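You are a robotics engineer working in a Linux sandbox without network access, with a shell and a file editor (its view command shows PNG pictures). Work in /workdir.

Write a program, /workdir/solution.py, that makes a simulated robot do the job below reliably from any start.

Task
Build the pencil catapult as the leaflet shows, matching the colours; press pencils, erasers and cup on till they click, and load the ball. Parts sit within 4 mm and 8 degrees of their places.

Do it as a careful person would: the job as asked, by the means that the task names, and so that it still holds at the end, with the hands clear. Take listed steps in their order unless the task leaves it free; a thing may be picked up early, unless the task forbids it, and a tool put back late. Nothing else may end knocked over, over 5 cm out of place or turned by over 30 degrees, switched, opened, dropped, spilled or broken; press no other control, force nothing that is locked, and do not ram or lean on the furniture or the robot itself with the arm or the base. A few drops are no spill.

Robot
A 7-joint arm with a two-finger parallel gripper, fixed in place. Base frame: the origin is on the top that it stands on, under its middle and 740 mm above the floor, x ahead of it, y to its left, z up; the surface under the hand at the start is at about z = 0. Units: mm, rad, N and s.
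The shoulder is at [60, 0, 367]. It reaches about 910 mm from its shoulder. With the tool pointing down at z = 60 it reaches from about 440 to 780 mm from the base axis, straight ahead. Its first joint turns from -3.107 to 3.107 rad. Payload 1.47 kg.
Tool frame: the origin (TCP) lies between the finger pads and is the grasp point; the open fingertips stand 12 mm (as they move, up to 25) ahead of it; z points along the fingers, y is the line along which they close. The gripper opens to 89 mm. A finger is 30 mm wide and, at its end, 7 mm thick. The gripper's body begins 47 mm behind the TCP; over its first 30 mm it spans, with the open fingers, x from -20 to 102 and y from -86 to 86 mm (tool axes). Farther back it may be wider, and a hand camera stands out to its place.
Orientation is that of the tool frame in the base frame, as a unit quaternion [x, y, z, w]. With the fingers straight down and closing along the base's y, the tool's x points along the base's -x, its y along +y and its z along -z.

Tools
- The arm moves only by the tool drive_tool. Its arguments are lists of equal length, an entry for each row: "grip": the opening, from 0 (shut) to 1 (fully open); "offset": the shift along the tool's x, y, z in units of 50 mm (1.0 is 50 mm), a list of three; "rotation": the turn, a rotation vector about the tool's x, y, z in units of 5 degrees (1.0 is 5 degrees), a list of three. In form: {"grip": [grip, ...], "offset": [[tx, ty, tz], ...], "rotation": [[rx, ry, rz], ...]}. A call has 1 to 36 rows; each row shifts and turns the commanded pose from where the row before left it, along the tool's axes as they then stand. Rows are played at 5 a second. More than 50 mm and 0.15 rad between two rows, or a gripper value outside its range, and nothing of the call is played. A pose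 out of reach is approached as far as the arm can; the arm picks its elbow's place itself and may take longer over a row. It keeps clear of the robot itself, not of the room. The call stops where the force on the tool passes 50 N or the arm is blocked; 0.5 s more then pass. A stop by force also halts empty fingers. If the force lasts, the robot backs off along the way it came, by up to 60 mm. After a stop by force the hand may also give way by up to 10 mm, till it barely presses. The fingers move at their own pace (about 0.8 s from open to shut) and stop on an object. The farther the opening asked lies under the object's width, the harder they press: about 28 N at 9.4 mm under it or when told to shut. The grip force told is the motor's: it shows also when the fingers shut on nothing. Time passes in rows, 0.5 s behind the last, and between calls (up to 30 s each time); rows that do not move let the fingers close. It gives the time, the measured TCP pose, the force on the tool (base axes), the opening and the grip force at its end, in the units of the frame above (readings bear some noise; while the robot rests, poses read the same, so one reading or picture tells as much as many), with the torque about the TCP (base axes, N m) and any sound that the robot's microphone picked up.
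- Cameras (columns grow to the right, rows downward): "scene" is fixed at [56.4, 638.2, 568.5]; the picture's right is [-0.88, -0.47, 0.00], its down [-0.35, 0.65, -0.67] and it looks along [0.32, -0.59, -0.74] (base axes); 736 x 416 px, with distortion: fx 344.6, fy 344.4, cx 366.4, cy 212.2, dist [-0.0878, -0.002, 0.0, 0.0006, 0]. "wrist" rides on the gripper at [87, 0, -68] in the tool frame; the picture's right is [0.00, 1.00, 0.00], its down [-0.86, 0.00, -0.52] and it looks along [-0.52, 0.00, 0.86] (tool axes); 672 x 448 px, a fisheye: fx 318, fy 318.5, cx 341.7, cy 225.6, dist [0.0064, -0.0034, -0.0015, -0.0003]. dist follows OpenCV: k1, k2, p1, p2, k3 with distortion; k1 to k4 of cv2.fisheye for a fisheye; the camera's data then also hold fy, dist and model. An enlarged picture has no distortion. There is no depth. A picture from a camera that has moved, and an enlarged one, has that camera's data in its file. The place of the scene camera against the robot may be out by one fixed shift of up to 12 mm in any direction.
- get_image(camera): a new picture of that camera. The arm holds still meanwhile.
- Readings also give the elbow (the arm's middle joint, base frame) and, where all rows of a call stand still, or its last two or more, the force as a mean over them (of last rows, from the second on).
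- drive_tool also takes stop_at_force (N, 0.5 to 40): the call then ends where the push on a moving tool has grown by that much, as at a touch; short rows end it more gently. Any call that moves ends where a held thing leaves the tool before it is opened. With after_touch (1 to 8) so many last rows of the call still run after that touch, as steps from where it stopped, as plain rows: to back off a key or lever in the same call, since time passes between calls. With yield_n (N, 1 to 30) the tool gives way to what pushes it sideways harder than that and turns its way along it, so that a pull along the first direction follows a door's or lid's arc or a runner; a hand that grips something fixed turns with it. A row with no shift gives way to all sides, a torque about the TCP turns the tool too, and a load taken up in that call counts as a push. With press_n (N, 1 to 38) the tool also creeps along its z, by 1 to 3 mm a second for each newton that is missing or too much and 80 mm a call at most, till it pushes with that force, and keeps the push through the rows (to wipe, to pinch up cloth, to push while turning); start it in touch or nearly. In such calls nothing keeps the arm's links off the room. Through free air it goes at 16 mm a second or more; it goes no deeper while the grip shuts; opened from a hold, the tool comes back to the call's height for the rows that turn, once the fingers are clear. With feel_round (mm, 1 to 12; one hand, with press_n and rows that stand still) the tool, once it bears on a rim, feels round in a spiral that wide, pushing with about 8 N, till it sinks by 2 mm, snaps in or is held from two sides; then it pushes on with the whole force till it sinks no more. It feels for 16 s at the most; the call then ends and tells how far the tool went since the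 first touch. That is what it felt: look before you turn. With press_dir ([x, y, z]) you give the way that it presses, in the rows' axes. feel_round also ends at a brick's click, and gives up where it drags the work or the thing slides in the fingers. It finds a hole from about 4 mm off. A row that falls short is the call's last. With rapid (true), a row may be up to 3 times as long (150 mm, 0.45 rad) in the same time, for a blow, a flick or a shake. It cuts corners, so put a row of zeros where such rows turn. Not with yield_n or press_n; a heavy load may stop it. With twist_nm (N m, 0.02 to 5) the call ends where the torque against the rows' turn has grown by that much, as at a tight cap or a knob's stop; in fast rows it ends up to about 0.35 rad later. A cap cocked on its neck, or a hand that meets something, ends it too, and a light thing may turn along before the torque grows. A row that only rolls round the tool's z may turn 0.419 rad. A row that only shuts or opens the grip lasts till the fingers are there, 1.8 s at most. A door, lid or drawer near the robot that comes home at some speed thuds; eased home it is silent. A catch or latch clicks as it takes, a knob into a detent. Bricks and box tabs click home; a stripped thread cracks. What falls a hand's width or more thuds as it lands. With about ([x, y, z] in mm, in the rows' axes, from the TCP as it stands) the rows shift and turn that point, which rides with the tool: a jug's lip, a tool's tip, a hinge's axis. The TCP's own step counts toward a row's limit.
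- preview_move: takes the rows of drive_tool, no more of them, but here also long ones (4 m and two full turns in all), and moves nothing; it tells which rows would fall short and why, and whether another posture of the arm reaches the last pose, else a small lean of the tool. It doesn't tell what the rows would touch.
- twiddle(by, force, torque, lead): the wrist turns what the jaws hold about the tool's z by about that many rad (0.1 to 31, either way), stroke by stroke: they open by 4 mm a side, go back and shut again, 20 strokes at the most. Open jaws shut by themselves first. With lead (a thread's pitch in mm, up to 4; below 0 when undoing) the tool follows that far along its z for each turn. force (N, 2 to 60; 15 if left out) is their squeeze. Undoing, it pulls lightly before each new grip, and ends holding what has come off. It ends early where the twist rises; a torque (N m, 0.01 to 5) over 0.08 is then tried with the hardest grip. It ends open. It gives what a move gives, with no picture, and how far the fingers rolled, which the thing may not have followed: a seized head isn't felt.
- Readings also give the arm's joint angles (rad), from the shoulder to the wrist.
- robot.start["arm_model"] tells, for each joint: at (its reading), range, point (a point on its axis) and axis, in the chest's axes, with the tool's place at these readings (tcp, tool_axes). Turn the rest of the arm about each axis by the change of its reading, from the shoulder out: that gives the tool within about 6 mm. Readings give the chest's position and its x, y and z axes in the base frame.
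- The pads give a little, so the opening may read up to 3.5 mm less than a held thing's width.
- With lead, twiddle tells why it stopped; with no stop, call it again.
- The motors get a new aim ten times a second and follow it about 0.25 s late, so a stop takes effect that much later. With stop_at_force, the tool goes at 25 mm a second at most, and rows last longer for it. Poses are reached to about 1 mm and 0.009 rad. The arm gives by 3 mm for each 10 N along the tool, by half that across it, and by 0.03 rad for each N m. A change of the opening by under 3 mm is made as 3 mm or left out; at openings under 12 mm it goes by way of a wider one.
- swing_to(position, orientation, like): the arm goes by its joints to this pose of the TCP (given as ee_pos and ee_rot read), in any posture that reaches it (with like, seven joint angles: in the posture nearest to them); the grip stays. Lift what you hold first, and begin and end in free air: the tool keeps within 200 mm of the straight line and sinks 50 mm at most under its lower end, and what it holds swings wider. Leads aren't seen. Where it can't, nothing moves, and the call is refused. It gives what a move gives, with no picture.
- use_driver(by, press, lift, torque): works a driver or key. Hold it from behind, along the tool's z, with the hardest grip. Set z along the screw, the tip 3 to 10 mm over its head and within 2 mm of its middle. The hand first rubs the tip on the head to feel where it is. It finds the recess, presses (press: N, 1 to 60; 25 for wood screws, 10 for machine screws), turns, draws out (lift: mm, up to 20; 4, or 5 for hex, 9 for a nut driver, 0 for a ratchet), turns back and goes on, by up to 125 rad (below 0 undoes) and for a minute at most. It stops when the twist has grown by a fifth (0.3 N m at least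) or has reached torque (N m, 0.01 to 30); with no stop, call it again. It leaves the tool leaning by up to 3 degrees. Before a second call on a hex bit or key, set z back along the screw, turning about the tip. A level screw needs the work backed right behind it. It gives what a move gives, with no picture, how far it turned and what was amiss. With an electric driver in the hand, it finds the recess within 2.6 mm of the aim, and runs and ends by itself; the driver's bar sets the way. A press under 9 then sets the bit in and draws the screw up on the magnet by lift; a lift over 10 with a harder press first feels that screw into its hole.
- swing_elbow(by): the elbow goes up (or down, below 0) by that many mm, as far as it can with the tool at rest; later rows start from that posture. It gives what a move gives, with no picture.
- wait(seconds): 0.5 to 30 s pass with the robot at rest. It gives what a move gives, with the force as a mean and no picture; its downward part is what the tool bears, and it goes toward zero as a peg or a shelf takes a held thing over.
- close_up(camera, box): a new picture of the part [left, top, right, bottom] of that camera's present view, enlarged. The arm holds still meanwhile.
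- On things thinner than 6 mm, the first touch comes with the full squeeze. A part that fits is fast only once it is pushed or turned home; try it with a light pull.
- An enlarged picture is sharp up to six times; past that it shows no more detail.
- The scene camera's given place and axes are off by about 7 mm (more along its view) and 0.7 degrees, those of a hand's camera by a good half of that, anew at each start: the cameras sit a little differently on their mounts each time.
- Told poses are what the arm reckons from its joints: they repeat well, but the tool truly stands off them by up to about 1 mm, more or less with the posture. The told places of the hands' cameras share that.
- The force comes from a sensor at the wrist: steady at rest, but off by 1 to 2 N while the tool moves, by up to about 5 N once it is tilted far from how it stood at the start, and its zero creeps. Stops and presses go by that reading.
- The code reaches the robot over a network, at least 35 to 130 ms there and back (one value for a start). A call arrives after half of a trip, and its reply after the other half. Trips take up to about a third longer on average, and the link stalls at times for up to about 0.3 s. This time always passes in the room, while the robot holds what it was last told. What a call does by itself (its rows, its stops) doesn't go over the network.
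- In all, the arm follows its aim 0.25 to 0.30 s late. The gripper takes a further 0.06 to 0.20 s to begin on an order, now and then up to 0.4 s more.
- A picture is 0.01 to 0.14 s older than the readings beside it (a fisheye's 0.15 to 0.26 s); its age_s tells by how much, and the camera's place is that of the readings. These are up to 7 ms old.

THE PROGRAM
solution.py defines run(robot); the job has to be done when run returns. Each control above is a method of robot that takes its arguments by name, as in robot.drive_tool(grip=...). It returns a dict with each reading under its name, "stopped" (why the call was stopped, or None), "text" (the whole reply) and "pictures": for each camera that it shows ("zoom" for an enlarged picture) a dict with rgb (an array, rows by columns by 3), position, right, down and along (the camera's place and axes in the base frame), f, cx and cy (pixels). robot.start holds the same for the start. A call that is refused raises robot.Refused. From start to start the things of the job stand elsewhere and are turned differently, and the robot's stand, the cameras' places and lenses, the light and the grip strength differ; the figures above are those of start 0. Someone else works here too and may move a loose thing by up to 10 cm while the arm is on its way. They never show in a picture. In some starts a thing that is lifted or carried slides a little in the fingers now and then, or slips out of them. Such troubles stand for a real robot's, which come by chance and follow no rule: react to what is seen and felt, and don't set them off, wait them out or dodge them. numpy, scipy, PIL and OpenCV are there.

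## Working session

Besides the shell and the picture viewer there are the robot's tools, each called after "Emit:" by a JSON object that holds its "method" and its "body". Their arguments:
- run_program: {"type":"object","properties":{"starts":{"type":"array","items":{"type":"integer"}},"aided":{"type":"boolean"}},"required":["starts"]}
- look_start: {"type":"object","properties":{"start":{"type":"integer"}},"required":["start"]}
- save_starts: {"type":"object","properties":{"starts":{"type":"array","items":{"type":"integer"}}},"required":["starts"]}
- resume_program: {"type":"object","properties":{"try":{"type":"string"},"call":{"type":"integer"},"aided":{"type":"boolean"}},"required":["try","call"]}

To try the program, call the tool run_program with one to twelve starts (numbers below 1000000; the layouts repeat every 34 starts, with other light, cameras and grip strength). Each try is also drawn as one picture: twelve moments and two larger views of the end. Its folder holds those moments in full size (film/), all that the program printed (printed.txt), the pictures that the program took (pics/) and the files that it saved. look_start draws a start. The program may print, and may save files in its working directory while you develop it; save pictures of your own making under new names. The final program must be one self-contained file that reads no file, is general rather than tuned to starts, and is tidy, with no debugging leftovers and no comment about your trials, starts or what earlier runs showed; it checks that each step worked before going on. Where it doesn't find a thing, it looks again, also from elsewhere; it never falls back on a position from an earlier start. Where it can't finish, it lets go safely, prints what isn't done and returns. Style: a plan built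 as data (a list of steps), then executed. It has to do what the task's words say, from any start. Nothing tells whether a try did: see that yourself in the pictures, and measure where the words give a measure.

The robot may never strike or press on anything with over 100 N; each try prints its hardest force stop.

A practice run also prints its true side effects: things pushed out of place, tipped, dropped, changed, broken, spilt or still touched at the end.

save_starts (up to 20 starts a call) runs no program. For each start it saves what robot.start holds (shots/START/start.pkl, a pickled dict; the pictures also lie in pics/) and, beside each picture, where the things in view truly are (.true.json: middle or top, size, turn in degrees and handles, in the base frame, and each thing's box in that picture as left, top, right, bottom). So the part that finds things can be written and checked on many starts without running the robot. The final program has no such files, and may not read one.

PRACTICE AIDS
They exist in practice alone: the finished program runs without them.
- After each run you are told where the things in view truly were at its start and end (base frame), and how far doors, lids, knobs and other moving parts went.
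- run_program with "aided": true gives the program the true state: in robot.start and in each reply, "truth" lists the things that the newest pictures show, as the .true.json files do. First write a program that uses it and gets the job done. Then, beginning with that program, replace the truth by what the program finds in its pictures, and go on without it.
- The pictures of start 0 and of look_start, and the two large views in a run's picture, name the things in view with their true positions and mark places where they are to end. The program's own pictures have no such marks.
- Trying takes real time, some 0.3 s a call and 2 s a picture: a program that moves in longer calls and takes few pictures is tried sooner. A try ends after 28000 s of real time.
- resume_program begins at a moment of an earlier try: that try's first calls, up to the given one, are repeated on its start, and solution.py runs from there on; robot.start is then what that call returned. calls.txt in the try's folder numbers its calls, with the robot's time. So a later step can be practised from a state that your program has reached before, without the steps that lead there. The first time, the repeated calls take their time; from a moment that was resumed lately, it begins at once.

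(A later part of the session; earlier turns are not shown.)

```bash
cd /workdir && cat build.sh && wc -l src/*.py dev/*.py && cat src/00* 2>/dev/null; cat src/10_geometry.py src/20_kit.py
```

```text
#!/bin/bash
cd /workdir; cat src/*.py > solution.py
if [ -n "$1" ]; then cat dev/common.py >> solution.py; for f in "$@"; do cat dev/$f.py >> solution.py; done; fi
python3 -m py_compile solution.py
  159 src/10_geometry.py
   32 src/20_kit.py
  133 src/30_hand.py
  182 src/35_view.py
  221 src/40_arm.py
   32 dev/common.py
   21 dev/offline.py
   16 dev/survey.py
  796 total
"""Builds the pencil catapult of the leaflet.

The program finds the kit by its four coloured sockets, calibrates the hand camera on them and
maps the loose parts. It then works through PLAN: each part is measured, gripped, measured again
in the hand, fitted, and checked. Lengths are mm. Poses are 4 x 4 matrices in the kit's frame:
origin on the table under the middle of the base, x toward the leaflet, y toward the arm's post.
"""
import itertools
from dataclasses import dataclass, field

import cv2
import numpy as np
from scipy.optimize import least_squares
from scipy.spatial.transform import Rotation

EX, EY, UP = np.eye(3)


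class Trouble(Exception):
    """An attempt did not work out."""


# ---------------------------------------------------------------------------------- geometry

def frame(place=(0, 0, 0), axes=np.eye(3)):
    pose = np.eye(4)
    pose[:3, :3], pose[:3, 3] = axes, place
    return pose


def turn(axis, degrees):
    return Rotation.from_rotvec(unit(axis) * np.radians(degrees)).as_matrix()


def unit(v):
    v = np.asarray(v, float)
    return v / np.maximum(np.linalg.norm(v, axis=-1, keepdims=True), 1e-9)


def norm(v):
    return np.linalg.norm(v, axis=-1)


def apply(pose, points):
    return np.asarray(points, float) @ pose[:3, :3].T + pose[:3, 3]


def inverse(pose):
    return frame(-pose[:3, :3].T @ pose[:3, 3], pose[:3, :3].T)


def shifted(pose, by):
    return frame(pose[:3, 3] + by, pose[:3, :3])


def nudge(six):
    """The pose of a shift (mm) and a rotation vector (rad)."""
    return frame(six[:3], Rotation.from_rotvec(six[3:]).as_matrix())


def rotvec(axes):
    return Rotation.from_matrix(axes).as_rotvec()


def angle(a, b):
    return np.degrees(np.arccos(np.clip(unit(a) @ unit(b), -1, 1)))


def swing_onto(a, b):
    """The least rotation that takes direction a to direction b."""
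    normal = np.cross(a, b)
    if norm(normal) < 1e-6:
        normal = np.cross(a, EX if abs(a[0]) < 0.9 else EY)
    return turn(normal, angle(a, b))


def pointing_down(yaw, tilt=0):
    """Tool axes with the camera toward yaw; a tilt above 0 leans the hand away from the camera."""
    return turn(UP, yaw) @ np.diag([1., -1, -1]) @ turn(EY, tilt)


def circle(radius, z, count=32, x=0, y=0):
    a = np.linspace(0, 2 * np.pi, count, endpoint=False)
    return np.c_[x + radius * np.cos(a), y + radius * np.sin(a), np.full(count, float(z))]


@dataclass
class Solid:
    """A box whose upright edges may be rounded, up to a cylinder."""
    pose: np.ndarray
    half: np.ndarray
    rounding: float = 0
    colour: str = ''

    def moved(self, pose):
        return Solid(pose @ self.pose, self.half, self.rounding, self.colour)

    def grown(self, by):
        return Solid(self.pose, self.half + by, self.rounding and self.rounding + by, self.colour)

    def skin(self, spacing):
        """Points on the surface."""
        ticks = [np.linspace(-h, h, int(np.ceil(2 * h / spacing)) + 1) for h in self.half]
        grid = np.stack(np.meshgrid(*ticks), -1).reshape(-1, 3)
        grid = grid[(abs(grid) >= self.half - 1e-6).any(1)]
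        if self.rounding:
            core = np.clip(grid[:, :2], self.rounding - self.half[:2], self.half[:2] - self.rounding)
            rest = grid[:, :2] - core
            grid[:, :2] = core + unit(rest) * abs(rest).max(1, keepdims=True)
        return apply(self.pose, grid)


def box(x, y, z, colour='', rounding=0):
    span = np.sort([x, y, z], 1).astype(float)
    return Solid(frame(span.mean(1)), (span[:, 1] - span[:, 0]) / 2, rounding, colour)


def rod(x, y, radius, z, colour=''):
    return box((x - radius, x + radius), (y - radius, y + radius), z, colour, radius)


class Obstacles:
    """A set of solids that answers distance and line-of-sight questions."""

    def __init__(self, solids):
        self.solids = list(solids)
        back = np.array([inverse(s.pose) for s in self.solids])
        self.axes, self.origin = back[:, :3, :3], back[:, :3, 3]
        self.half = np.array([s.half for s in self.solids])
        self.rounding = np.array([s.rounding for s in self.solids], float)

    def local(self, points, some=slice(None)):
        return points @ self.axes[some].transpose(0, 2, 1) + self.origin[some, None]

    def distances(self, points, some=slice(None)):
        """Signed distances, solids by points."""
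        over = abs(self.local(points, some)) - self.half[some, None]
        rounding = self.rounding[some, None]
        x, y, z = over[..., 0] + rounding, over[..., 1] + rounding, over[..., 2]
        side = np.hypot(np.maximum(x, 0), np.maximum(y, 0)) + np.minimum(np.maximum(x, y), 0) - rounding
        return np.hypot(np.maximum(side, 0), np.maximum(z, 0)) + np.minimum(np.maximum(side, z), 0)

    def clearance(self, points, radii=0., enough=15.):
        """The least gap between the solids and a cluster of balls, up to enough."""
        middle = points.mean(0)
        extent = (norm(points - middle) + radii).max()
        near = np.flatnonzero(self.distances(middle[None])[:, 0] < extent + enough)
        return min(enough, (self.distances(points, near) - radii).min()) if len(near) else enough

    def hides(self, eye, points, short=1.5):
        """Which points are out of the eye's sight."""
        start = self.local(eye[None])
        way = self.local(points + unit(eye - points) * short) - start
        way[abs(way) < 1e-9] = 1e-9
        a, b = (-self.half[:, None] - start) / way, (self.half[:, None] - start) / way
        enter, leave = np.minimum(a, b).max(2), np.maximum(a, b).min(2)
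        return ((enter < leave) & (enter < 1) & (leave > 0)).any(0)


# ------------------------------------------------------------------ the kit and its surroundings

TRAY_TOP, BASE_TOP = 11, 28
SOCKETS = {'blue': (36, -53), 'green': (36, 3), 'yellow': (-36, -53), 'red': (-36, 3)}
RING_RADIUS = 13.85
HOLDERS = {'blue': (95, 240), 'green': (95, -240), 'yellow': (95, -180), 'red': (95, 180)}
PEGS = [(x, s * y) for x, y in ((85, 300), (30, 300), (-130, 180), (-130, 240)) for s in (1, -1)]
FLOORS = [box((-900, 360), (-600, 630), (-40, 0)),
          box((-168, 129), (-347, 347), (0, TRAY_TOP)),
          box((-60, 60), (-110, 110), (TRAY_TOP, BASE_TOP), 'wood')]
FIXTURES = (
    [box((-15, 15), (66, 90), (BASE_TOP, 73), 'wood'),
     box((-79, -51), (-313, -285), (TRAY_TOP, 14), 'brown')]
    + [box((x - 13, x + 13), (y - 13, y + 13), (TRAY_TOP, 31), 'brown') for x, y in HOLDERS.values()]
    + [rod(x, y, 5, (TRAY_TOP, 23), 'brown') for x, y in PEGS]
    + [box((-67, -33), (s * y - 4, s * y + 4), (TRAY_TOP, 19), 'brown') for y in (191, 219) for s in (1, -1)]
    + [box((-134, -100), (y - 5, y + 5), (TRAY_TOP, 21), 'brown') for y in (-64, 64)]
    + [box((-71, 71), y, (TRAY_TOP, 21), 'brown') for y in ((-121, -78), (-12, 12), (78, 121))])
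LEAFLET = box((0, 3), (-212, 212), (0, 300), 'any').moved(frame((154, 0, 0), turn(EY, 28)))
BIN = box((-74, 207), (-580, -384), (0, 90), rounding=15)
ROOM = [LEAFLET, BIN, box((175, 340), (-200, 200), (0, 20)),
        box((360, 500), (-900, 900), (0, 1500)), box((-900, 500), (630, 800), (0, 1500))]
STAND = [box((-200, 141), (-132, 217), (74, 100), 'any'), rod(20, 0, 125, (0, 74), 'any'),
         rod(60, 0, 64, (100, 125), 'any'), rod(60, 0, 50, (125, 250), 'any'),
         rod(60, 0, 70, (250, 430), 'any'), rod(-90, 150, 45, (100, 900), 'any')]


def floor_height(x, y):
    return max(s.pose[2, 3] + s.half[2] for s in FLOORS
               if s is FLOORS[0] or (abs([x, y] - s.pose[:2, 3]) <= s.half[:2]).all())
```

```bash
cd /workdir && cat src/30_hand.py src/35_view.py
```

```text
# ------------------------------------------------------------------------- the hand and the arm

FULL_OPENING, PAD_HALF_WIDTH, PAD_HEEL = 89, 15.5, -15
HAND_BODY = [box((-22, 22), (-52, 52), (-75, -46), rounding=10), box((-32, 32), (-52, 52), (-125, -75), rounding=15),
             box((-38, 38), (-47, 47), (-158, -125), rounding=25), box((-39, 39), (-54, 39), (-190, -158), rounding=35),
             box((-59, -30), (-17, 17), (-123, -84)),
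             box((-16, 16), (-15, 15), (-28, 1)).moved(frame((87, 0, -68), turn(EY, -31))),
             box((-80, -16), (-7, 7), (-28, -15)).moved(frame((87, 0, -68), turn(EY, -31)))]


def fingertip(opening):
    """How far the fingertips stand ahead of the TCP."""
    return np.sqrt(55 ** 2 - (opening / 2 - 9) ** 2) - 30


def fingers(opening):
    """Pads, finger bones, knuckles and links."""
    y, tip, wide = opening / 2, fingertip(opening), (-PAD_HALF_WIDTH, PAD_HALF_WIDTH)
    link = np.interp(opening, (0, 16, 89), (53, 60, 86))
    pieces = [(wide, (y, y + 7), (tip - 40, tip)), ((-10, 10), (y + 7, y + 13.5), (tip - 40, tip - 11)),
              ((-15, 15), (y, y + 20), (tip - 56, tip - 40)), ((-15, 15), (y, y + 34), (-50, tip - 56)),
              ((-9, 9), (y + 20, link), (-75, tip - 62))]
    return [box(x, np.multiply(side, across), z) for x, across, z in pieces for side in (1, -1)]


class Hand:
    """Surface points of the hand, in clusters, with the margin that each has to keep."""
    BODY = [(solid.skin(10), 3.) for solid in HAND_BODY]
    known = {}

    @classmethod
    def clusters(cls, opening):
        opening = int(round(opening))
        if opening not in cls.known:
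            solids = fingers(opening)
            cls.known[opening] = [(np.vstack([s.skin(4) for s in solids[:4]]), 0.),
                                  (np.vstack([s.skin(7) for s in solids[4:]]), 2.),
                                  (np.vstack([p for p, _ in cls.BODY[:5]]), 3.),
                                  (np.vstack([p for p, _ in cls.BODY[5:]]), 4.)]
        return cls.known[opening]

    @classmethod
    def clearance(cls, obstacles, pose, opening):
        least = np.inf
        for points, margin in cls.clusters(opening):
            least = min(least, obstacles.clearance(apply(pose, points), margin))
            if least < 0:
                break
        return least


class Kinematics:
    """Forward and inverse kinematics in the robot's base frame, for many postures at once."""
    LINK_RADII = np.array([52, 55, 50, 48, 48, 48, 50, 46, 46, 44, 42.])

    def __init__(self, start):
        model, chest = start['arm_model'], np.array(start['chest position'])
        self.at, self.range = np.array(model['at']), np.array(model['range'])
        self.axis, self.point = unit(model['axis']), np.array(model['point']) + chest
        axes = Rotation.from_matrix(np.transpose(model['tool_axes'])).as_matrix()
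        self.tool = frame(model['tcp'] + chest, axes)
        self.skew = np.array([np.cross(np.eye(3), a) for a in self.axis])

    def forward(self, joints):
        """The tool's poses, and the joints' axes and points."""
        joints = np.atleast_2d(joints)
        axes, shift = np.tile(np.eye(3), (len(joints), 1, 1)), np.zeros((len(joints), 3))
        hinges, points = [], []
        for k, by in enumerate((joints - self.at).T[:, :, None, None]):
            hinges.append(axes @ self.axis[k])
            points.append(axes @ self.point[k] + shift)
            axes = axes @ (np.eye(3) + np.sin(by) * self.skew[k] + (1 - np.cos(by)) * self.skew[k] @ self.skew[k])
            shift = points[-1] - axes @ self.point[k]
        poses = np.tile(np.eye(4), (len(joints), 1, 1))
        poses[:, :3, :3], poses[:, :3, 3] = axes @ self.tool[:3, :3], axes @ self.tool[:3, 3] + shift
        return poses, np.stack(hinges, 1), np.stack(points, 1)

    def solve(self, goals, seeds, elbow_pull=0.3, rounds=30):
        """Postures near the seeds that reach the goals, and which of them do so within range."""
        joints = np.array(seeds, float)
        for k in range(rounds + 1):
            poses, hinges, points = self.forward(joints)
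            error = np.c_[(goals[:, :3, 3] - poses[:, :3, 3]) / 300,
                          rotvec(goals[:, :3, :3] @ poses[:, :3, :3].transpose(0, 2, 1))]
            if k == rounds:
                break
            slope = np.concatenate([np.cross(hinges, poses[:, None, :3, 3] - points) / 300, hinges], 2)
            wish = np.zeros_like(joints)
            if k < rounds - 5:
                wish[:, 2] = -elbow_pull * joints[:, 2]
            gram = slope.transpose(0, 2, 1) @ slope + 5e-4 * np.eye(6)
            rest = error[..., None] - slope.transpose(0, 2, 1) @ wish[..., None]
            step = wish + (slope @ np.linalg.solve(gram, rest))[..., 0]
            joints += step / np.maximum(1, abs(step).max(1, keepdims=True) / 0.5)
        if elbow_pull:
            joints[:, ::2] = (joints[:, ::2] + np.pi) % (2 * np.pi) - np.pi
        inside = ((joints > self.range[:, 0] + 0.1) & (joints < self.range[:, 1] - 0.1)).all(1)
        return joints, inside & (norm(error) < 0.003) & (self.stretch(points) < 643)

    @staticmethod
    def stretch(points):
        return norm(points[:, 5] - points[:, 1])

    def postures(self, goals):
        """For each goal, the elbow-up postures that reach it, one for each way of holding the wrist."""
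        goals = np.array(goals)
        wrists = ((0, 0.9), (1.6, 1.2), (-1.6, 1.2), (0, -0.8))
        behind = goals[:, :3, 3] - 200 * goals[:, :3, 2] - self.point[0]
        seeds = np.array([[np.arctan2(y, x), 0.3, 0, 2, roll, pitch, 0]
                          for x, y, _ in behind for roll, pitch in wrists])
        goals = np.repeat(goals, len(wrists), 0)
        rest = self.forward(seeds)[0][:, :3, :3].transpose(0, 2, 1) @ goals[:, :3, :3]
        seeds[:, 6] = np.arctan2(rest[:, 1, 0] - rest[:, 0, 1], rest[:, 0, 0] + rest[:, 1, 1])
        joints, good = self.solve(goals, seeds)
        good &= (abs(joints[:, 2]) < 0.8) & (joints[:, 3] > 0.5)
        return [list(q[ok]) for q, ok in zip(joints.reshape(-1, len(wrists), 7), good.reshape(-1, len(wrists)))]

    def links(self, joints):
        """The middles of balls (LINK_RADII) that cover the arm from the elbow to the flange."""
        (pose,), (hinge,), (point,) = self.forward(joints)
        wrist, tcp, ahead = point[5], pose[:3, 3], pose[:3, 2]
        forearm = [wrist - hinge[4] * back for back in (240, 170, 110, 50)]
        return np.array([point[3], wrist - hinge[4] * 320] + forearm
                        + [wrist, wrist + hinge[5] * 35, wrist - hinge[5] * 35, tcp - ahead * 255, tcp - ahead * 205])

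    def strain(self, joints):
        """A cost that grows toward the joints' ends, a stretched arm and a straight wrist."""
        room = np.minimum(joints - self.range[:, 0], self.range[:, 1] - joints)
        stretch = self.stretch(self.forward(joints)[2])[0]
        return (np.maximum(0, 0.5 - room).sum() * 4 + max(0, stretch - 610) / 15
                + max(0, 0.25 - abs(joints[5])) * 3 + 0.2 * abs(joints[4]))


# --------------------------------------------------------------------------------------- pictures

def camera_pose(picture):
    axes = np.column_stack([picture[k] for k in ('right', 'down', 'along')])
    return frame(picture['position'], Rotation.from_matrix(axes).as_matrix())


class View:
    """A picture with its camera, placed in the kit's frame by the arm's present calibration."""

    def __init__(self, picture, arm, told=None, on_hand=True):
        self.arm, self.on_hand = arm, on_hand
        self.rgb = cv2.GaussianBlur(picture['rgb'].astype(np.float32), (0, 0), 0.7)
        self.told = camera_pose(picture) if told is None else told
        self.tool, self.opening = arm.told, arm.opening
        self.focal = np.array([picture['f'], picture.get('fy', picture['f'])])
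        self.centre = np.array([picture['cx'], picture['cy']])
        self.fisheye = picture.get('model') == 'fisheye'
        self.dist = np.array(picture.get('dist', np.zeros(5)), float)

    @property
    def pose(self):
        pose = inverse(self.arm.kit) @ self.told
        return pose @ self.arm.camera_error if self.on_hand else pose

    @property
    def eye(self):
        return self.pose[:3, 3]

    def project(self, points):
        return self.project_local(apply(inverse(self.pose), points))

    def project_local(self, local):
        flat, depth, k = local[..., :2], local[..., 2:], self.dist
        if self.fisheye:
            radius = norm(flat)[..., None] + 1e-9
            a = np.arctan2(radius, depth)
            return flat / radius * a * np.polyval([*k[3::-1], 1], a * a) * self.focal + self.centre
        flat = flat / np.maximum(depth, 1)
        square = np.minimum((flat ** 2).sum(-1, keepdims=True), 3)
        return flat * (1 + k[0] * square + k[1] * square ** 2) * self.focal + self.centre

    def rays(self, pixels):
        pixels = np.array(pixels, float).reshape(-1, 1, 2)
        matrix = np.array([[self.focal[0], 0, self.centre[0]], [0, self.focal[1], self.centre[1]], [0, 0, 1]])
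        undistort = cv2.fisheye.undistortPoints if self.fisheye else cv2.undistortPoints
        flat = undistort(pixels, matrix, self.dist).reshape(-1, 2)
        return unit(np.c_[flat, np.ones(len(flat))]) @ self.pose[:3, :3].T

    def on_level(self, pixels, z):
        rays = self.rays(pixels)
        return self.eye + rays * ((z - self.eye[2]) / np.minimum(rays[:, 2:], -0.05))

    def contains(self, pixels, border=3):
        size = np.array(self.rgb.shape[1::-1])
        inside = ((pixels > border) & (pixels < size - 1 - border)).all(-1)
        return inside & (norm((pixels - self.centre) / self.focal) < 1.03) if self.fisheye else inside

    def mm_per_pixel(self, point):
        return norm(point - self.eye) / self.focal[0]

    def hand(self):
        """The solids of the hand that can come into the picture."""
        tool = inverse(self.arm.kit) @ self.tool
        return [s.moved(tool) for s in fingers(self.opening) + HAND_BODY[:1]]


def sample(image, pixels):
    pixels = np.asarray(pixels, np.float32)
    return cv2.remap(image, pixels[..., 0], pixels[..., 1], cv2.INTER_LINEAR, borderMode=cv2.BORDER_REPLICATE)


def blobs(mask):
    """The middles and areas of a mask's connected pieces."""
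    _, _, stats, middles = cv2.connectedComponentsWithStats(mask.astype(np.uint8), connectivity=4)
    return middles[1:], stats[1:, cv2.CC_STAT_AREA]


def spot_sockets(view):
    """The kit's pose in the view's frame from the pattern of its coloured rings, or None."""
    hue, saturation, _ = cv2.split(cv2.cvtColor(view.rgb / 255, cv2.COLOR_RGB2HSV))
    ranges = {'blue': (222, 22, 0.5), 'green': (145, 35, 0.3), 'yellow': (55, 22, 0.5), 'red': (0, 22, 0.35)}
    spots = []
    for colour in SOCKETS:
        middle, spread, least = ranges[colour]
        middles, areas = blobs((abs((hue - middle + 180) % 360 - 180) < spread) & (saturation > least))
        if not (areas > 8).any():
            return None
        places = view.on_level(middles[areas > 8], BASE_TOP)
        sizes = areas[areas > 8] * view.mm_per_pixel(places) ** 2 / abs(unit(places - view.eye)[:, 2])
        spots.append(places[(sizes > 150) & (sizes < 1100)] @ [1, 1j, 0])
    pattern = np.array(list(SOCKETS.values())) @ [1, 1j]
    best, least = None, 4
    for first, second in itertools.product(spots[0], spots[3]):
        spin = (second - first) / (pattern[3] - pattern[0])
        if abs(abs(spin) - 1) < 0.08 and len(spots[1]) and len(spots[2]):
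            origin = first - spin * pattern[0]
            miss = max(abs(spots[k] - origin - spin * pattern[k]).min() for k in (1, 2))
            if miss < least:
                best, least = frame((origin.real, origin.imag, 0), turn(UP, np.angle(spin, deg=True))), miss
    return best


def ring_middle(view, middle):
    """The pixel of a ring's middle, from its outer edge; None if the edge is not seen as a circle."""
    middle, spokes = np.array(middle, float), circle(1, 0, 48)
    design = np.c_[spokes[:, :2], np.ones(len(spokes))]
    for span in (4.5, 2.5, 1.6):
        radii = RING_RADIUS + np.linspace(-span, span, 19)
        colours = sample(view.rgb, view.project(middle + spokes[:, None] * radii[:, None]))
        colours = colours / (colours.sum(2, keepdims=True) + 1) if span > 4 else colours
        slope = norm(np.diff(colours, axis=1))
        weight = np.maximum(slope - 0.6 * slope.max(1, keepdims=True), 0) + 1e-9
        edges = weight @ (radii[1:] + radii[:-1]) / 2 / weight.sum(1)
        fit = least_squares(lambda x: design @ x - edges, [0, 0, RING_RADIUS], loss='cauchy', f_scale=0.25)
        middle[:2] += fit.x[:2]
    good = np.percentile(abs(fit.fun), 70) < 0.4 and abs(fit.x[2] - RING_RADIUS) < 0.7
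    return view.project(middle) if good else None


def strongest_step(slope, offsets):
    """For each row of slopes, the place of its peak to a fraction of a step."""
    peak = slope[:, 1:-1].argmax(1) + 1
    before, top, after = (np.take_along_axis(slope, (peak + k)[:, None], 1)[:, 0] for k in (-1, 0, 1))
    between = np.clip(0.5 * (before - after) / np.minimum(before - 2 * top + after, -1e-9), -1, 1)
    return offsets[peak] + between * (offsets[1] - offsets[0]), top


def finger_edges(arm, views):
    """Points on the open fingers' outline (tool frame), with their pixels and the outline's normals there."""
    y, tip = views[0].opening / 2, fingertip(views[0].opening)
    lines = [((-10, y, tip - 0.25), (8, y, tip - 0.25), (0, -1, 0)),
             ((-14.8, y, tip - 8), (-14.8, y, tip - 32), (0, -1, 0)),
             ((14.7, y + 3, tip - 0.6), (14.7, y + 5.5, tip - 0.6), (0, 0, 1))]
    grey = np.mean([view.rgb.mean(2) for view in views], 0)
    to_camera, offsets, found = inverse(arm.mount @ arm.camera_error), np.arange(-8, 8.1, 0.5), []
    for (start, end, outward), side in itertools.product(lines, ([1, 1, 1], [1, -1, 1])):
        points = np.linspace(start, end, 5) * side
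        pixels, beyond = (views[0].project_local(apply(to_camera, points + np.multiply(outward, side) * by))
                          for by in (0, 1))
        along = unit(pixels[-1] - pixels[0])
        normal = unit(beyond[2] - pixels[2] - along * ((beyond[2] - pixels[2]) @ along))
        profile = sample(grey, pixels[:, None] + offsets[:, None] * normal)
        places, _ = strongest_step(np.gradient(profile, axis=1), offsets)
        found += [(point, pixel + place * normal, normal) for point, pixel, place in zip(points, pixels, places)]
    return [np.array(column) for column in zip(*found)]


def calibrate(arm, views, with_fingers=False):
    """Fits the kit's pose and the hand camera's mounting error to the rings and the fingers."""
    rings = np.array([(*place, BASE_TOP) for place in SOCKETS.values()], float)
    seen = []
    for view in views:
        offset = spot_sockets(view)
        for ring in rings if offset is not None else ():
            pixel = ring_middle(view, apply(offset, ring))
            if pixel is not None:
                seen.append((view, ring, pixel, view.mm_per_pixel(ring)))
    if len(seen) < 3:
        raise Trouble('the sockets are not in sight')
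    mounts = np.array([inverse(view.tool) @ view.told for view in views])
    arm.mount = frame(mounts[:, :3, 3].mean(0), Rotation.from_matrix(mounts[:, :3, :3]).mean().as_matrix())
    if with_fingers:
        points, pixels, normals = finger_edges(arm, views)

    def poses(x):
        return arm.kit @ frame(x[:3], turn(UP, x[3])), nudge(np.r_[x[4:7], np.radians(x[7:])])

    def misses(x):
        kit, error = poses(x)
        found = [(v.project_local(apply(inverse(v.told @ error) @ kit, ring)) - pixel) * scale / 0.3
                 for v, ring, pixel, scale in seen]
        if with_fingers:
            off = views[0].project_local(apply(inverse(arm.mount @ error), points)) - pixels
            found.append((off * normals).sum(1) / 0.4)
        return np.r_[np.concatenate(found), kit[2, 3] / 0.7, x[4:7] / 4, x[7:] / 0.4]

    fit = least_squares(misses, np.zeros(10), loss='soft_l1', f_scale=2)
    arm.kit, arm.camera_error = poses(fit.x)
    return fit.fun
```

```bash
cd /workdir && cat src/40_arm.py dev/common.py dev/survey.py dev/offline.py
```

```text
class Arm:
    """Drives the robot in the kit's frame, and holds the calibration."""

    def __init__(self, robot):
        self.robot, self.model = robot, Kinematics(robot.start)
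        self.kit = np.eye(4)
        self.camera_error = np.eye(4)
        self.gains = np.ones(3)
        self.grip = robot.start['opening']
        self.load = None
        self.clicks = 0
        self.read(robot.start)
        self.aim = self.told
        self.mount = inverse(self.told) @ camera_pose(robot.start['pictures']['wrist'])

    def read(self, reply):
        self.reply = reply
        self.told = frame(reply['ee_pos'], Rotation.from_quat(reply['ee_rot']).as_matrix())
        self.joints, self.opening = np.array(reply['joint angles']), reply['opening']
        self.force = np.array(reply['contact_force']) @ self.kit[:3, :3]
        self.clicks += any('click' in line for line in reply['text'].lower().splitlines())
        return reply['stopped']

    @property
    def pose(self):
        return inverse(self.kit) @ self.told

    def rows(self, goal, step):
        """Rows from the commanded pose straight to a goal in the base frame."""
        way, spin = goal[:3, 3] - self.aim[:3, 3], rotvec(self.aim[:3, :3].T @ goal[:3, :3])
        count = int(min(32, max(1, np.ceil(norm(way) / step), np.ceil(norm(spin) / 0.12))))
        axes = [self.aim[:3, :3] @ Rotation.from_rotvec(spin * k / count).as_matrix() for k in range(count)]
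        return dict(offset=[(way @ a / count / 50).tolist() for a in axes],
                    rotation=[(np.degrees(spin) / count / 5).tolist()] * count,
                    grip=[self.grip / FULL_OPENING] * count)

    def drive(self, rows, rest=0, **guards):
        for name, still in (('offset', [0, 0, 0]), ('rotation', [0, 0, 0]), ('grip', self.grip / FULL_OPENING)):
            rows[name] = rows.get(name, []) + [still] * rest
        return self.read(self.robot.drive_tool(**rows, **guards))

    def line(self, goal, step=40, rest=0, **guards):
        """Moves straight to a pose; gives the reason if the move was stopped."""
        goal = self.kit @ goal
        stopped = self.drive(self.rows(goal, step), rest, **guards)
        self.aim = self.told if stopped or norm(goal[:3, 3] - self.told[:3, 3]) > 12 else goal
        return stopped

    def reaches(self, goal):
        return 'fall short' not in self.robot.preview_move(**self.rows(self.kit @ goal, 40))['text']

    def swing(self, joints, goal=None):
        goal = self.model.forward(joints)[0][0] if goal is None else self.kit @ goal
        try:
            reply = self.robot.swing_to(position=goal[:3, 3].tolist(), like=joints.tolist(),
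                                        orientation=Rotation.from_matrix(goal[:3, :3]).as_quat().tolist())
        except self.robot.Refused as refusal:
            raise Trouble(f'the arm cannot swing there: {refusal}') from None
        stopped = self.read(reply)
        self.aim = self.told if stopped or norm(goal[:3, 3] - self.told[:3, 3]) > 3 else goal
        return stopped

        self.grip = float(np.clip(opening, 0, FULL_OPENING))
        self.drive({}, rest=1)

    def pause(self, seconds=0.5):
        self.read(self.robot.wait(seconds=seconds))

    def picture(self):
        return View(self.robot.get_image(camera='wrist')['pictures']['wrist'], self)

    def close_up(self, points):
        """An enlarged picture around some points."""
        wide = View(self.robot.start['pictures']['wrist'], self, self.told @ self.mount)
        pixels = wide.project(points)
        size = np.array(wide.rgb.shape[1::-1])
        half = np.clip(np.ptp(pixels, axis=0).max() / 2 + 14, 56, 190)
        middle = np.clip((pixels.min(0) + pixels.max(0)) / 2, half, size - half)
        reply = self.robot.close_up(camera='wrist', box=[int(v) for v in (*(middle - half), *(middle + half))])
        return View(reply['pictures']['zoom'], self)


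class Space:
    """Judges postures and finds ways through the free space among given solids."""

    def __init__(self, arm, solids):
        self.arm, self.model = arm, arm.model
        self.to_kit = inverse(arm.kit)
        stand = [s.moved(self.to_kit) for s in STAND]
        self.solids = Obstacles(list(solids) + stand)
        self.for_elbow = Obstacles(list(solids) + stand[:2] + stand[5:])

    def hand_gap(self, pose, opening):
        return Hand.clearance(self.solids, pose, opening)

    def arm_gap(self, joints):
        balls, radii = apply(self.to_kit, self.model.links(joints)), self.model.LINK_RADII
        return min(self.for_elbow.clearance(balls[:4], radii[:4], 40), self.solids.clearance(balls[4:], radii[4:], 40))

    def postures(self, poses):
        """For each pose, the distinct postures that reach it with the arm clear."""
        found = []
        for options in self.model.postures([self.arm.kit @ p for p in poses]):
            distinct = [q for k, q in enumerate(options) if all(abs(q - r).max() > 0.3 for r in options[:k])]
            found.append([q for q in distinct if self.arm_gap(q) > 4])
        return found

    def follow(self, pose, joints):
        """The posture that a straight move from a near posture ends in, or None."""
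        (found,), (good,) = self.model.solve((self.arm.kit @ pose)[None], [joints], 0, 14)
        return found if good and abs(found - joints).max() < 1.3 else None

    def is_free(self, start, end):
        """Whether the swing between two postures keeps its distance, more so in its middle."""
        arm = self.arm
        shares = np.linspace(0, 1, 4 + int(abs(end - start).max() / 0.07))[1:-1]
        path = start + shares[:, None] * (end - start)
        poses = self.to_kit @ self.model.forward(np.vstack([start, path, end]))[0]
        places = poses[:, :3, 3]
        straight = places[0] + shares[:, None] * (places[-1] - places[0])
        if norm(places[1:-1] - straight).max() > 170 or places[:, 2].min() < places[[0, -1], 2].min() - 40:
            return False
        for joints, pose in zip(path, poses[1:-1]):
            need = min(14, 2 + 0.3 * norm(places[[0, -1]] - pose[:3, 3]).min())
            if self.arm_gap(joints) < need or self.hand_gap(pose, arm.opening) < need:
                return False
            if arm.load is not None and self.solids.clearance(apply(pose, arm.load)) < need:
                return False
        return True

    def raised(self, joints, by):
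        pose = self.to_kit @ self.model.forward(joints)[0][0]
        inward = unit((self.to_kit[:3, 3] - pose[:3, 3]) * [1, 1, 0])
        for shift in (by * UP, by * (UP + 0.5 * inward)):
            found = self.follow(shifted(pose, shift), joints)
            if found is not None and self.is_free(joints, found):
                return found
        return None

    def route(self, goal):
        """Postures to swing through to a goal posture: direct, else over the top, else by the middle."""
        start = self.arm.joints
        if self.is_free(start, goal):
            return [goal]
        ups, downs = ([q] + [r for r in (self.raised(q, by) for by in (60, 120, 190)) if r is not None]
                      for q in (start, goal))
        pairs = sorted(itertools.product(range(len(ups)), range(len(downs))), key=sum)

        def through(i, middle, j):
            return [ups[i]] * (i > 0) + middle + [downs[j]] * (j > 0) + [goal]

        for i, j in pairs[1:]:
            if self.is_free(ups[i], downs[j]):
                return through(i, [], j)
        for bend in ((0, 2.1, 1.0), (-0.3, 2.3, 0.6)):
            middle = (start + goal) / 2
            middle[[1, 3, 5]], middle[2] = bend, 0
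            i = next((i for i, q in enumerate(ups) if self.is_free(q, middle)), None)
            j = next((j for j, q in enumerate(downs) if self.is_free(middle, q)), None)
            if i is not None and j is not None:
                return through(i, [middle], j)
        return None

    def travel(self, pose, joints):
        route = self.route(joints)
        if route is None:
            raise Trouble('no free way to the next pose')
        for stop in route:
            stopped = self.arm.swing(stop, pose if stop is joints else None)
            if stopped:
                raise Trouble(f'the swing was stopped: {stopped}')

    def look_at(self, points, distance, dislike):
        """Brings the camera to where it sees the points, at the least of dislike(tool axes, line of sight)."""
        arm, points = self.arm, np.atleast_2d(points)
        options = []
        for yaw, tilt in itertools.product(range(0, 360, 20), (-25, -12, 0, 15, 30, 45, 60)):
            axes = pointing_down(yaw, tilt)
            sight = axes @ arm.mount[:3, :3] @ unit([0, -0.1, 1])
            eye = points.mean(0) - sight * distance
            unseen = self.solids.hides(eye, points).mean()
            options.append((frame(eye - axes @ arm.mount[:3, 3], axes), dislike(axes, sight) + 8 * unseen))
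        ranked = [(cost + self.model.strain(q) + 0.4 * abs(q - arm.joints).max(), pose, q)
                  for (pose, cost), postures in zip(options, self.postures([p for p, _ in options])) for q in postures]
        ranked.sort(key=lambda option: option[0])
        for _, pose, joints in itertools.islice((r for r in ranked if self.hand_gap(r[1], arm.opening) > 12), 8):
            try:
                self.travel(pose, joints)
            except Trouble:
                continue
            arm.pause()
            return
        raise Trouble('no place to look from')


def find_kit(arm):
    """Places the kit's frame roughly, from the start's pictures or else by looking round from high up."""
    pictures = arm.robot.start['pictures']

    def views():
        yield View(pictures['wrist'], arm)
        yield View(pictures['scene'], arm, on_hand=False)
        x, y, z = arm.pose[:3, 3]
        arm.line(shifted(arm.pose, max(0, 370 - z) * UP))
        space, first = Space(arm, FLOORS[:1]), np.degrees(np.arctan2(y, x))
        for bearing in sorted(range(-150, 151, 30), key=lambda b: abs(b - first / 2)):
            pose = frame(turn(UP, bearing) @ [430, 0, 380], pointing_down(bearing + 135, 15))
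            for joints in space.postures([pose])[0][:1]:
                arm.swing(joints, pose)
                arm.pause()
                yield arm.picture()

    for view in views():
        kit = spot_sockets(view)
        if kit is not None:
            arm.kit = kit
            return
    raise Trouble('the kit is nowhere in sight')



# ---- development only
import pickle, time, traceback
LOG = open('log.txt', 'w')
def log(*a):
    print(*a, file=LOG, flush=True)
np.set_printoptions(precision=2, suppress=True, linewidth=200)
RECORD = []
_view_init = View.__init__
def _vi(self, picture, arm, told=None, on_hand=True):
    _view_init(self, picture, arm, told, on_hand)
    self.raw = picture
    if told is None:
        self.number = len(RECORD)
        RECORD.append(dict(picture=picture, tool=arm.told, opening=arm.opening, on_hand=on_hand, clock=arm.reply['clock']))
View.__init__ = _vi
_swing = Arm.swing
def _sw(self, joints, goal=None):
    try:
        s = _swing(self, joints, goal)
    except Trouble as e:
        log('   swing refused', joints, e); raise
    log(f"   swing t={self.reply['clock']} {self.pose[:3,3]} q={self.joints} dq={abs(self.joints-joints).max():.2f} err={norm(self.aim[:3,3]-self.told[:3,3]):.1f} op={self.opening} {s or ''}")
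    return s
Arm.swing = _sw
_drive = Arm.drive
def _dr(self, rows, rest=0, **g):
    s = _drive(self, rows, rest, **g)
    extra = [l for l in self.reply['text'].splitlines() if l.split(':')[0] not in ('clock','ee_pos','ee_rot','contact_force','torque','opening','gripper_force','joint angles','elbow','chest position','chest axes',"joints allow a turn about the tool's z of")]
    log(f"   drive t={self.reply['clock']} n={len(rows['grip'])} {g or ''} {self.pose[:3,3]} F={self.force} op={self.opening} g={self.reply['gripper_force']} {extra or ''}")
    return s
Arm.drive = _dr
def run(robot):
    arm = Arm(robot); t0=time.time()
    find_kit(arm); log(arm.kit[:3,3])
    solids = FLOORS + FIXTURES + ROOM + [box((-270,180),(-390,440),(0,0.1))] + [rod(x,y,6,(11,116)) for x,y in HOLDERS.values()]
    views = []; used = []
    for k,(target, dist, steep) in enumerate((((0,-25,28),240,10),((0,-25,28),220,35),((-20,-250,11),300,5),((0,-300,11),300,25),((0,-25,28),220,35),((-20,280,11),330,5),((-60,280,11),300,25),((-80,30,11),300,15),((0,-25,28),200,25))):
        def dislike(axes, sight):
            cost = abs(angle(sight,-UP)-steep)/10
            if dist < 250: cost += sum(np.exp(-(angle(axes[:,0],a[:,0])/60)**2)*3 for a in used)
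            elif views: cost += 2*np.exp(-(angle(sight,views[-1].pose[:3,2])/20)**2)
            return cost
        Space(arm, solids).look_at(np.array(target,float)+10*UP, dist, dislike)
        if dist < 250: used.append(arm.pose[:3,:3])
        views.append(arm.picture())
        if k in (0,8): log(calibrate(arm, views), arm.kit[:3,3], np.degrees(rotvec(arm.kit[:3,:3])), arm.camera_error[:3,3], np.degrees(rotvec(arm.camera_error[:3,:3])), time.time()-t0)
    pickle.dump(dict(views=RECORD, kit=arm.kit, error=arm.camera_error, start=robot.start), open('rec.pkl','wb'))
import os,pickle,glob,sys
_d=os.getcwd(); os.chdir('/tmp')
for f in sorted(glob.glob('/workdir/src/*.py')): exec(compile(open(f).read(),f,'exec'))
os.chdir(_d)
np.set_printoptions(precision=2, suppress=True, linewidth=200)
class FakeRobot: pass
def load(path):
    d=pickle.load(open(path if path.endswith('.pkl') else path+'/rec.pkl','rb')); r=FakeRobot(); r.start=d['start']; arm=Arm(r)
    arm.kit=d['kit']; arm.camera_error=d['error']; arm.gains=d.get('gains',arm.gains); views=[]
    for v in d['views']:
        arm.told=v['tool']; arm.opening=v['opening']; w=View(v['picture'],arm,on_hand=v['on_hand']); w.raw=v['picture']; w.clock=v['clock']; views.append(w)
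    return arm,views,d
def bright(v,S=1):
    im=(255*np.clip(v.raw['rgb'][:,:,::-1]/220.,0,1)**0.75).astype(np.uint8)
    return np.ascontiguousarray(cv2.resize(im,None,fx=S,fy=S,interpolation=cv2.INTER_CUBIC) if S!=1 else im)
def dots(im,uv,col,S=1,r=1):
    for u in np.atleast_2d(uv): cv2.circle(im,tuple(int(x) for x in np.clip((u*S+(S-1)/2)*16,-1e6,1e6)),int(r*16),col,-1,cv2.LINE_AA,4)
def tile(ims,cols,out='/workdir/tmp/m.png'):
    H=max(i.shape[0] for i in ims);W=max(i.shape[1] for i in ims); ims=[np.pad(i,((0,H-i.shape[0]),(0,W-i.shape[1]),(0,0))) for i in ims]
    while len(ims)%cols: ims.append(ims[0]*0)
    cv2.imwrite(out,np.vstack([np.hstack(ims[k:k+cols]) for k in range(0,len(ims),cols)]))
```

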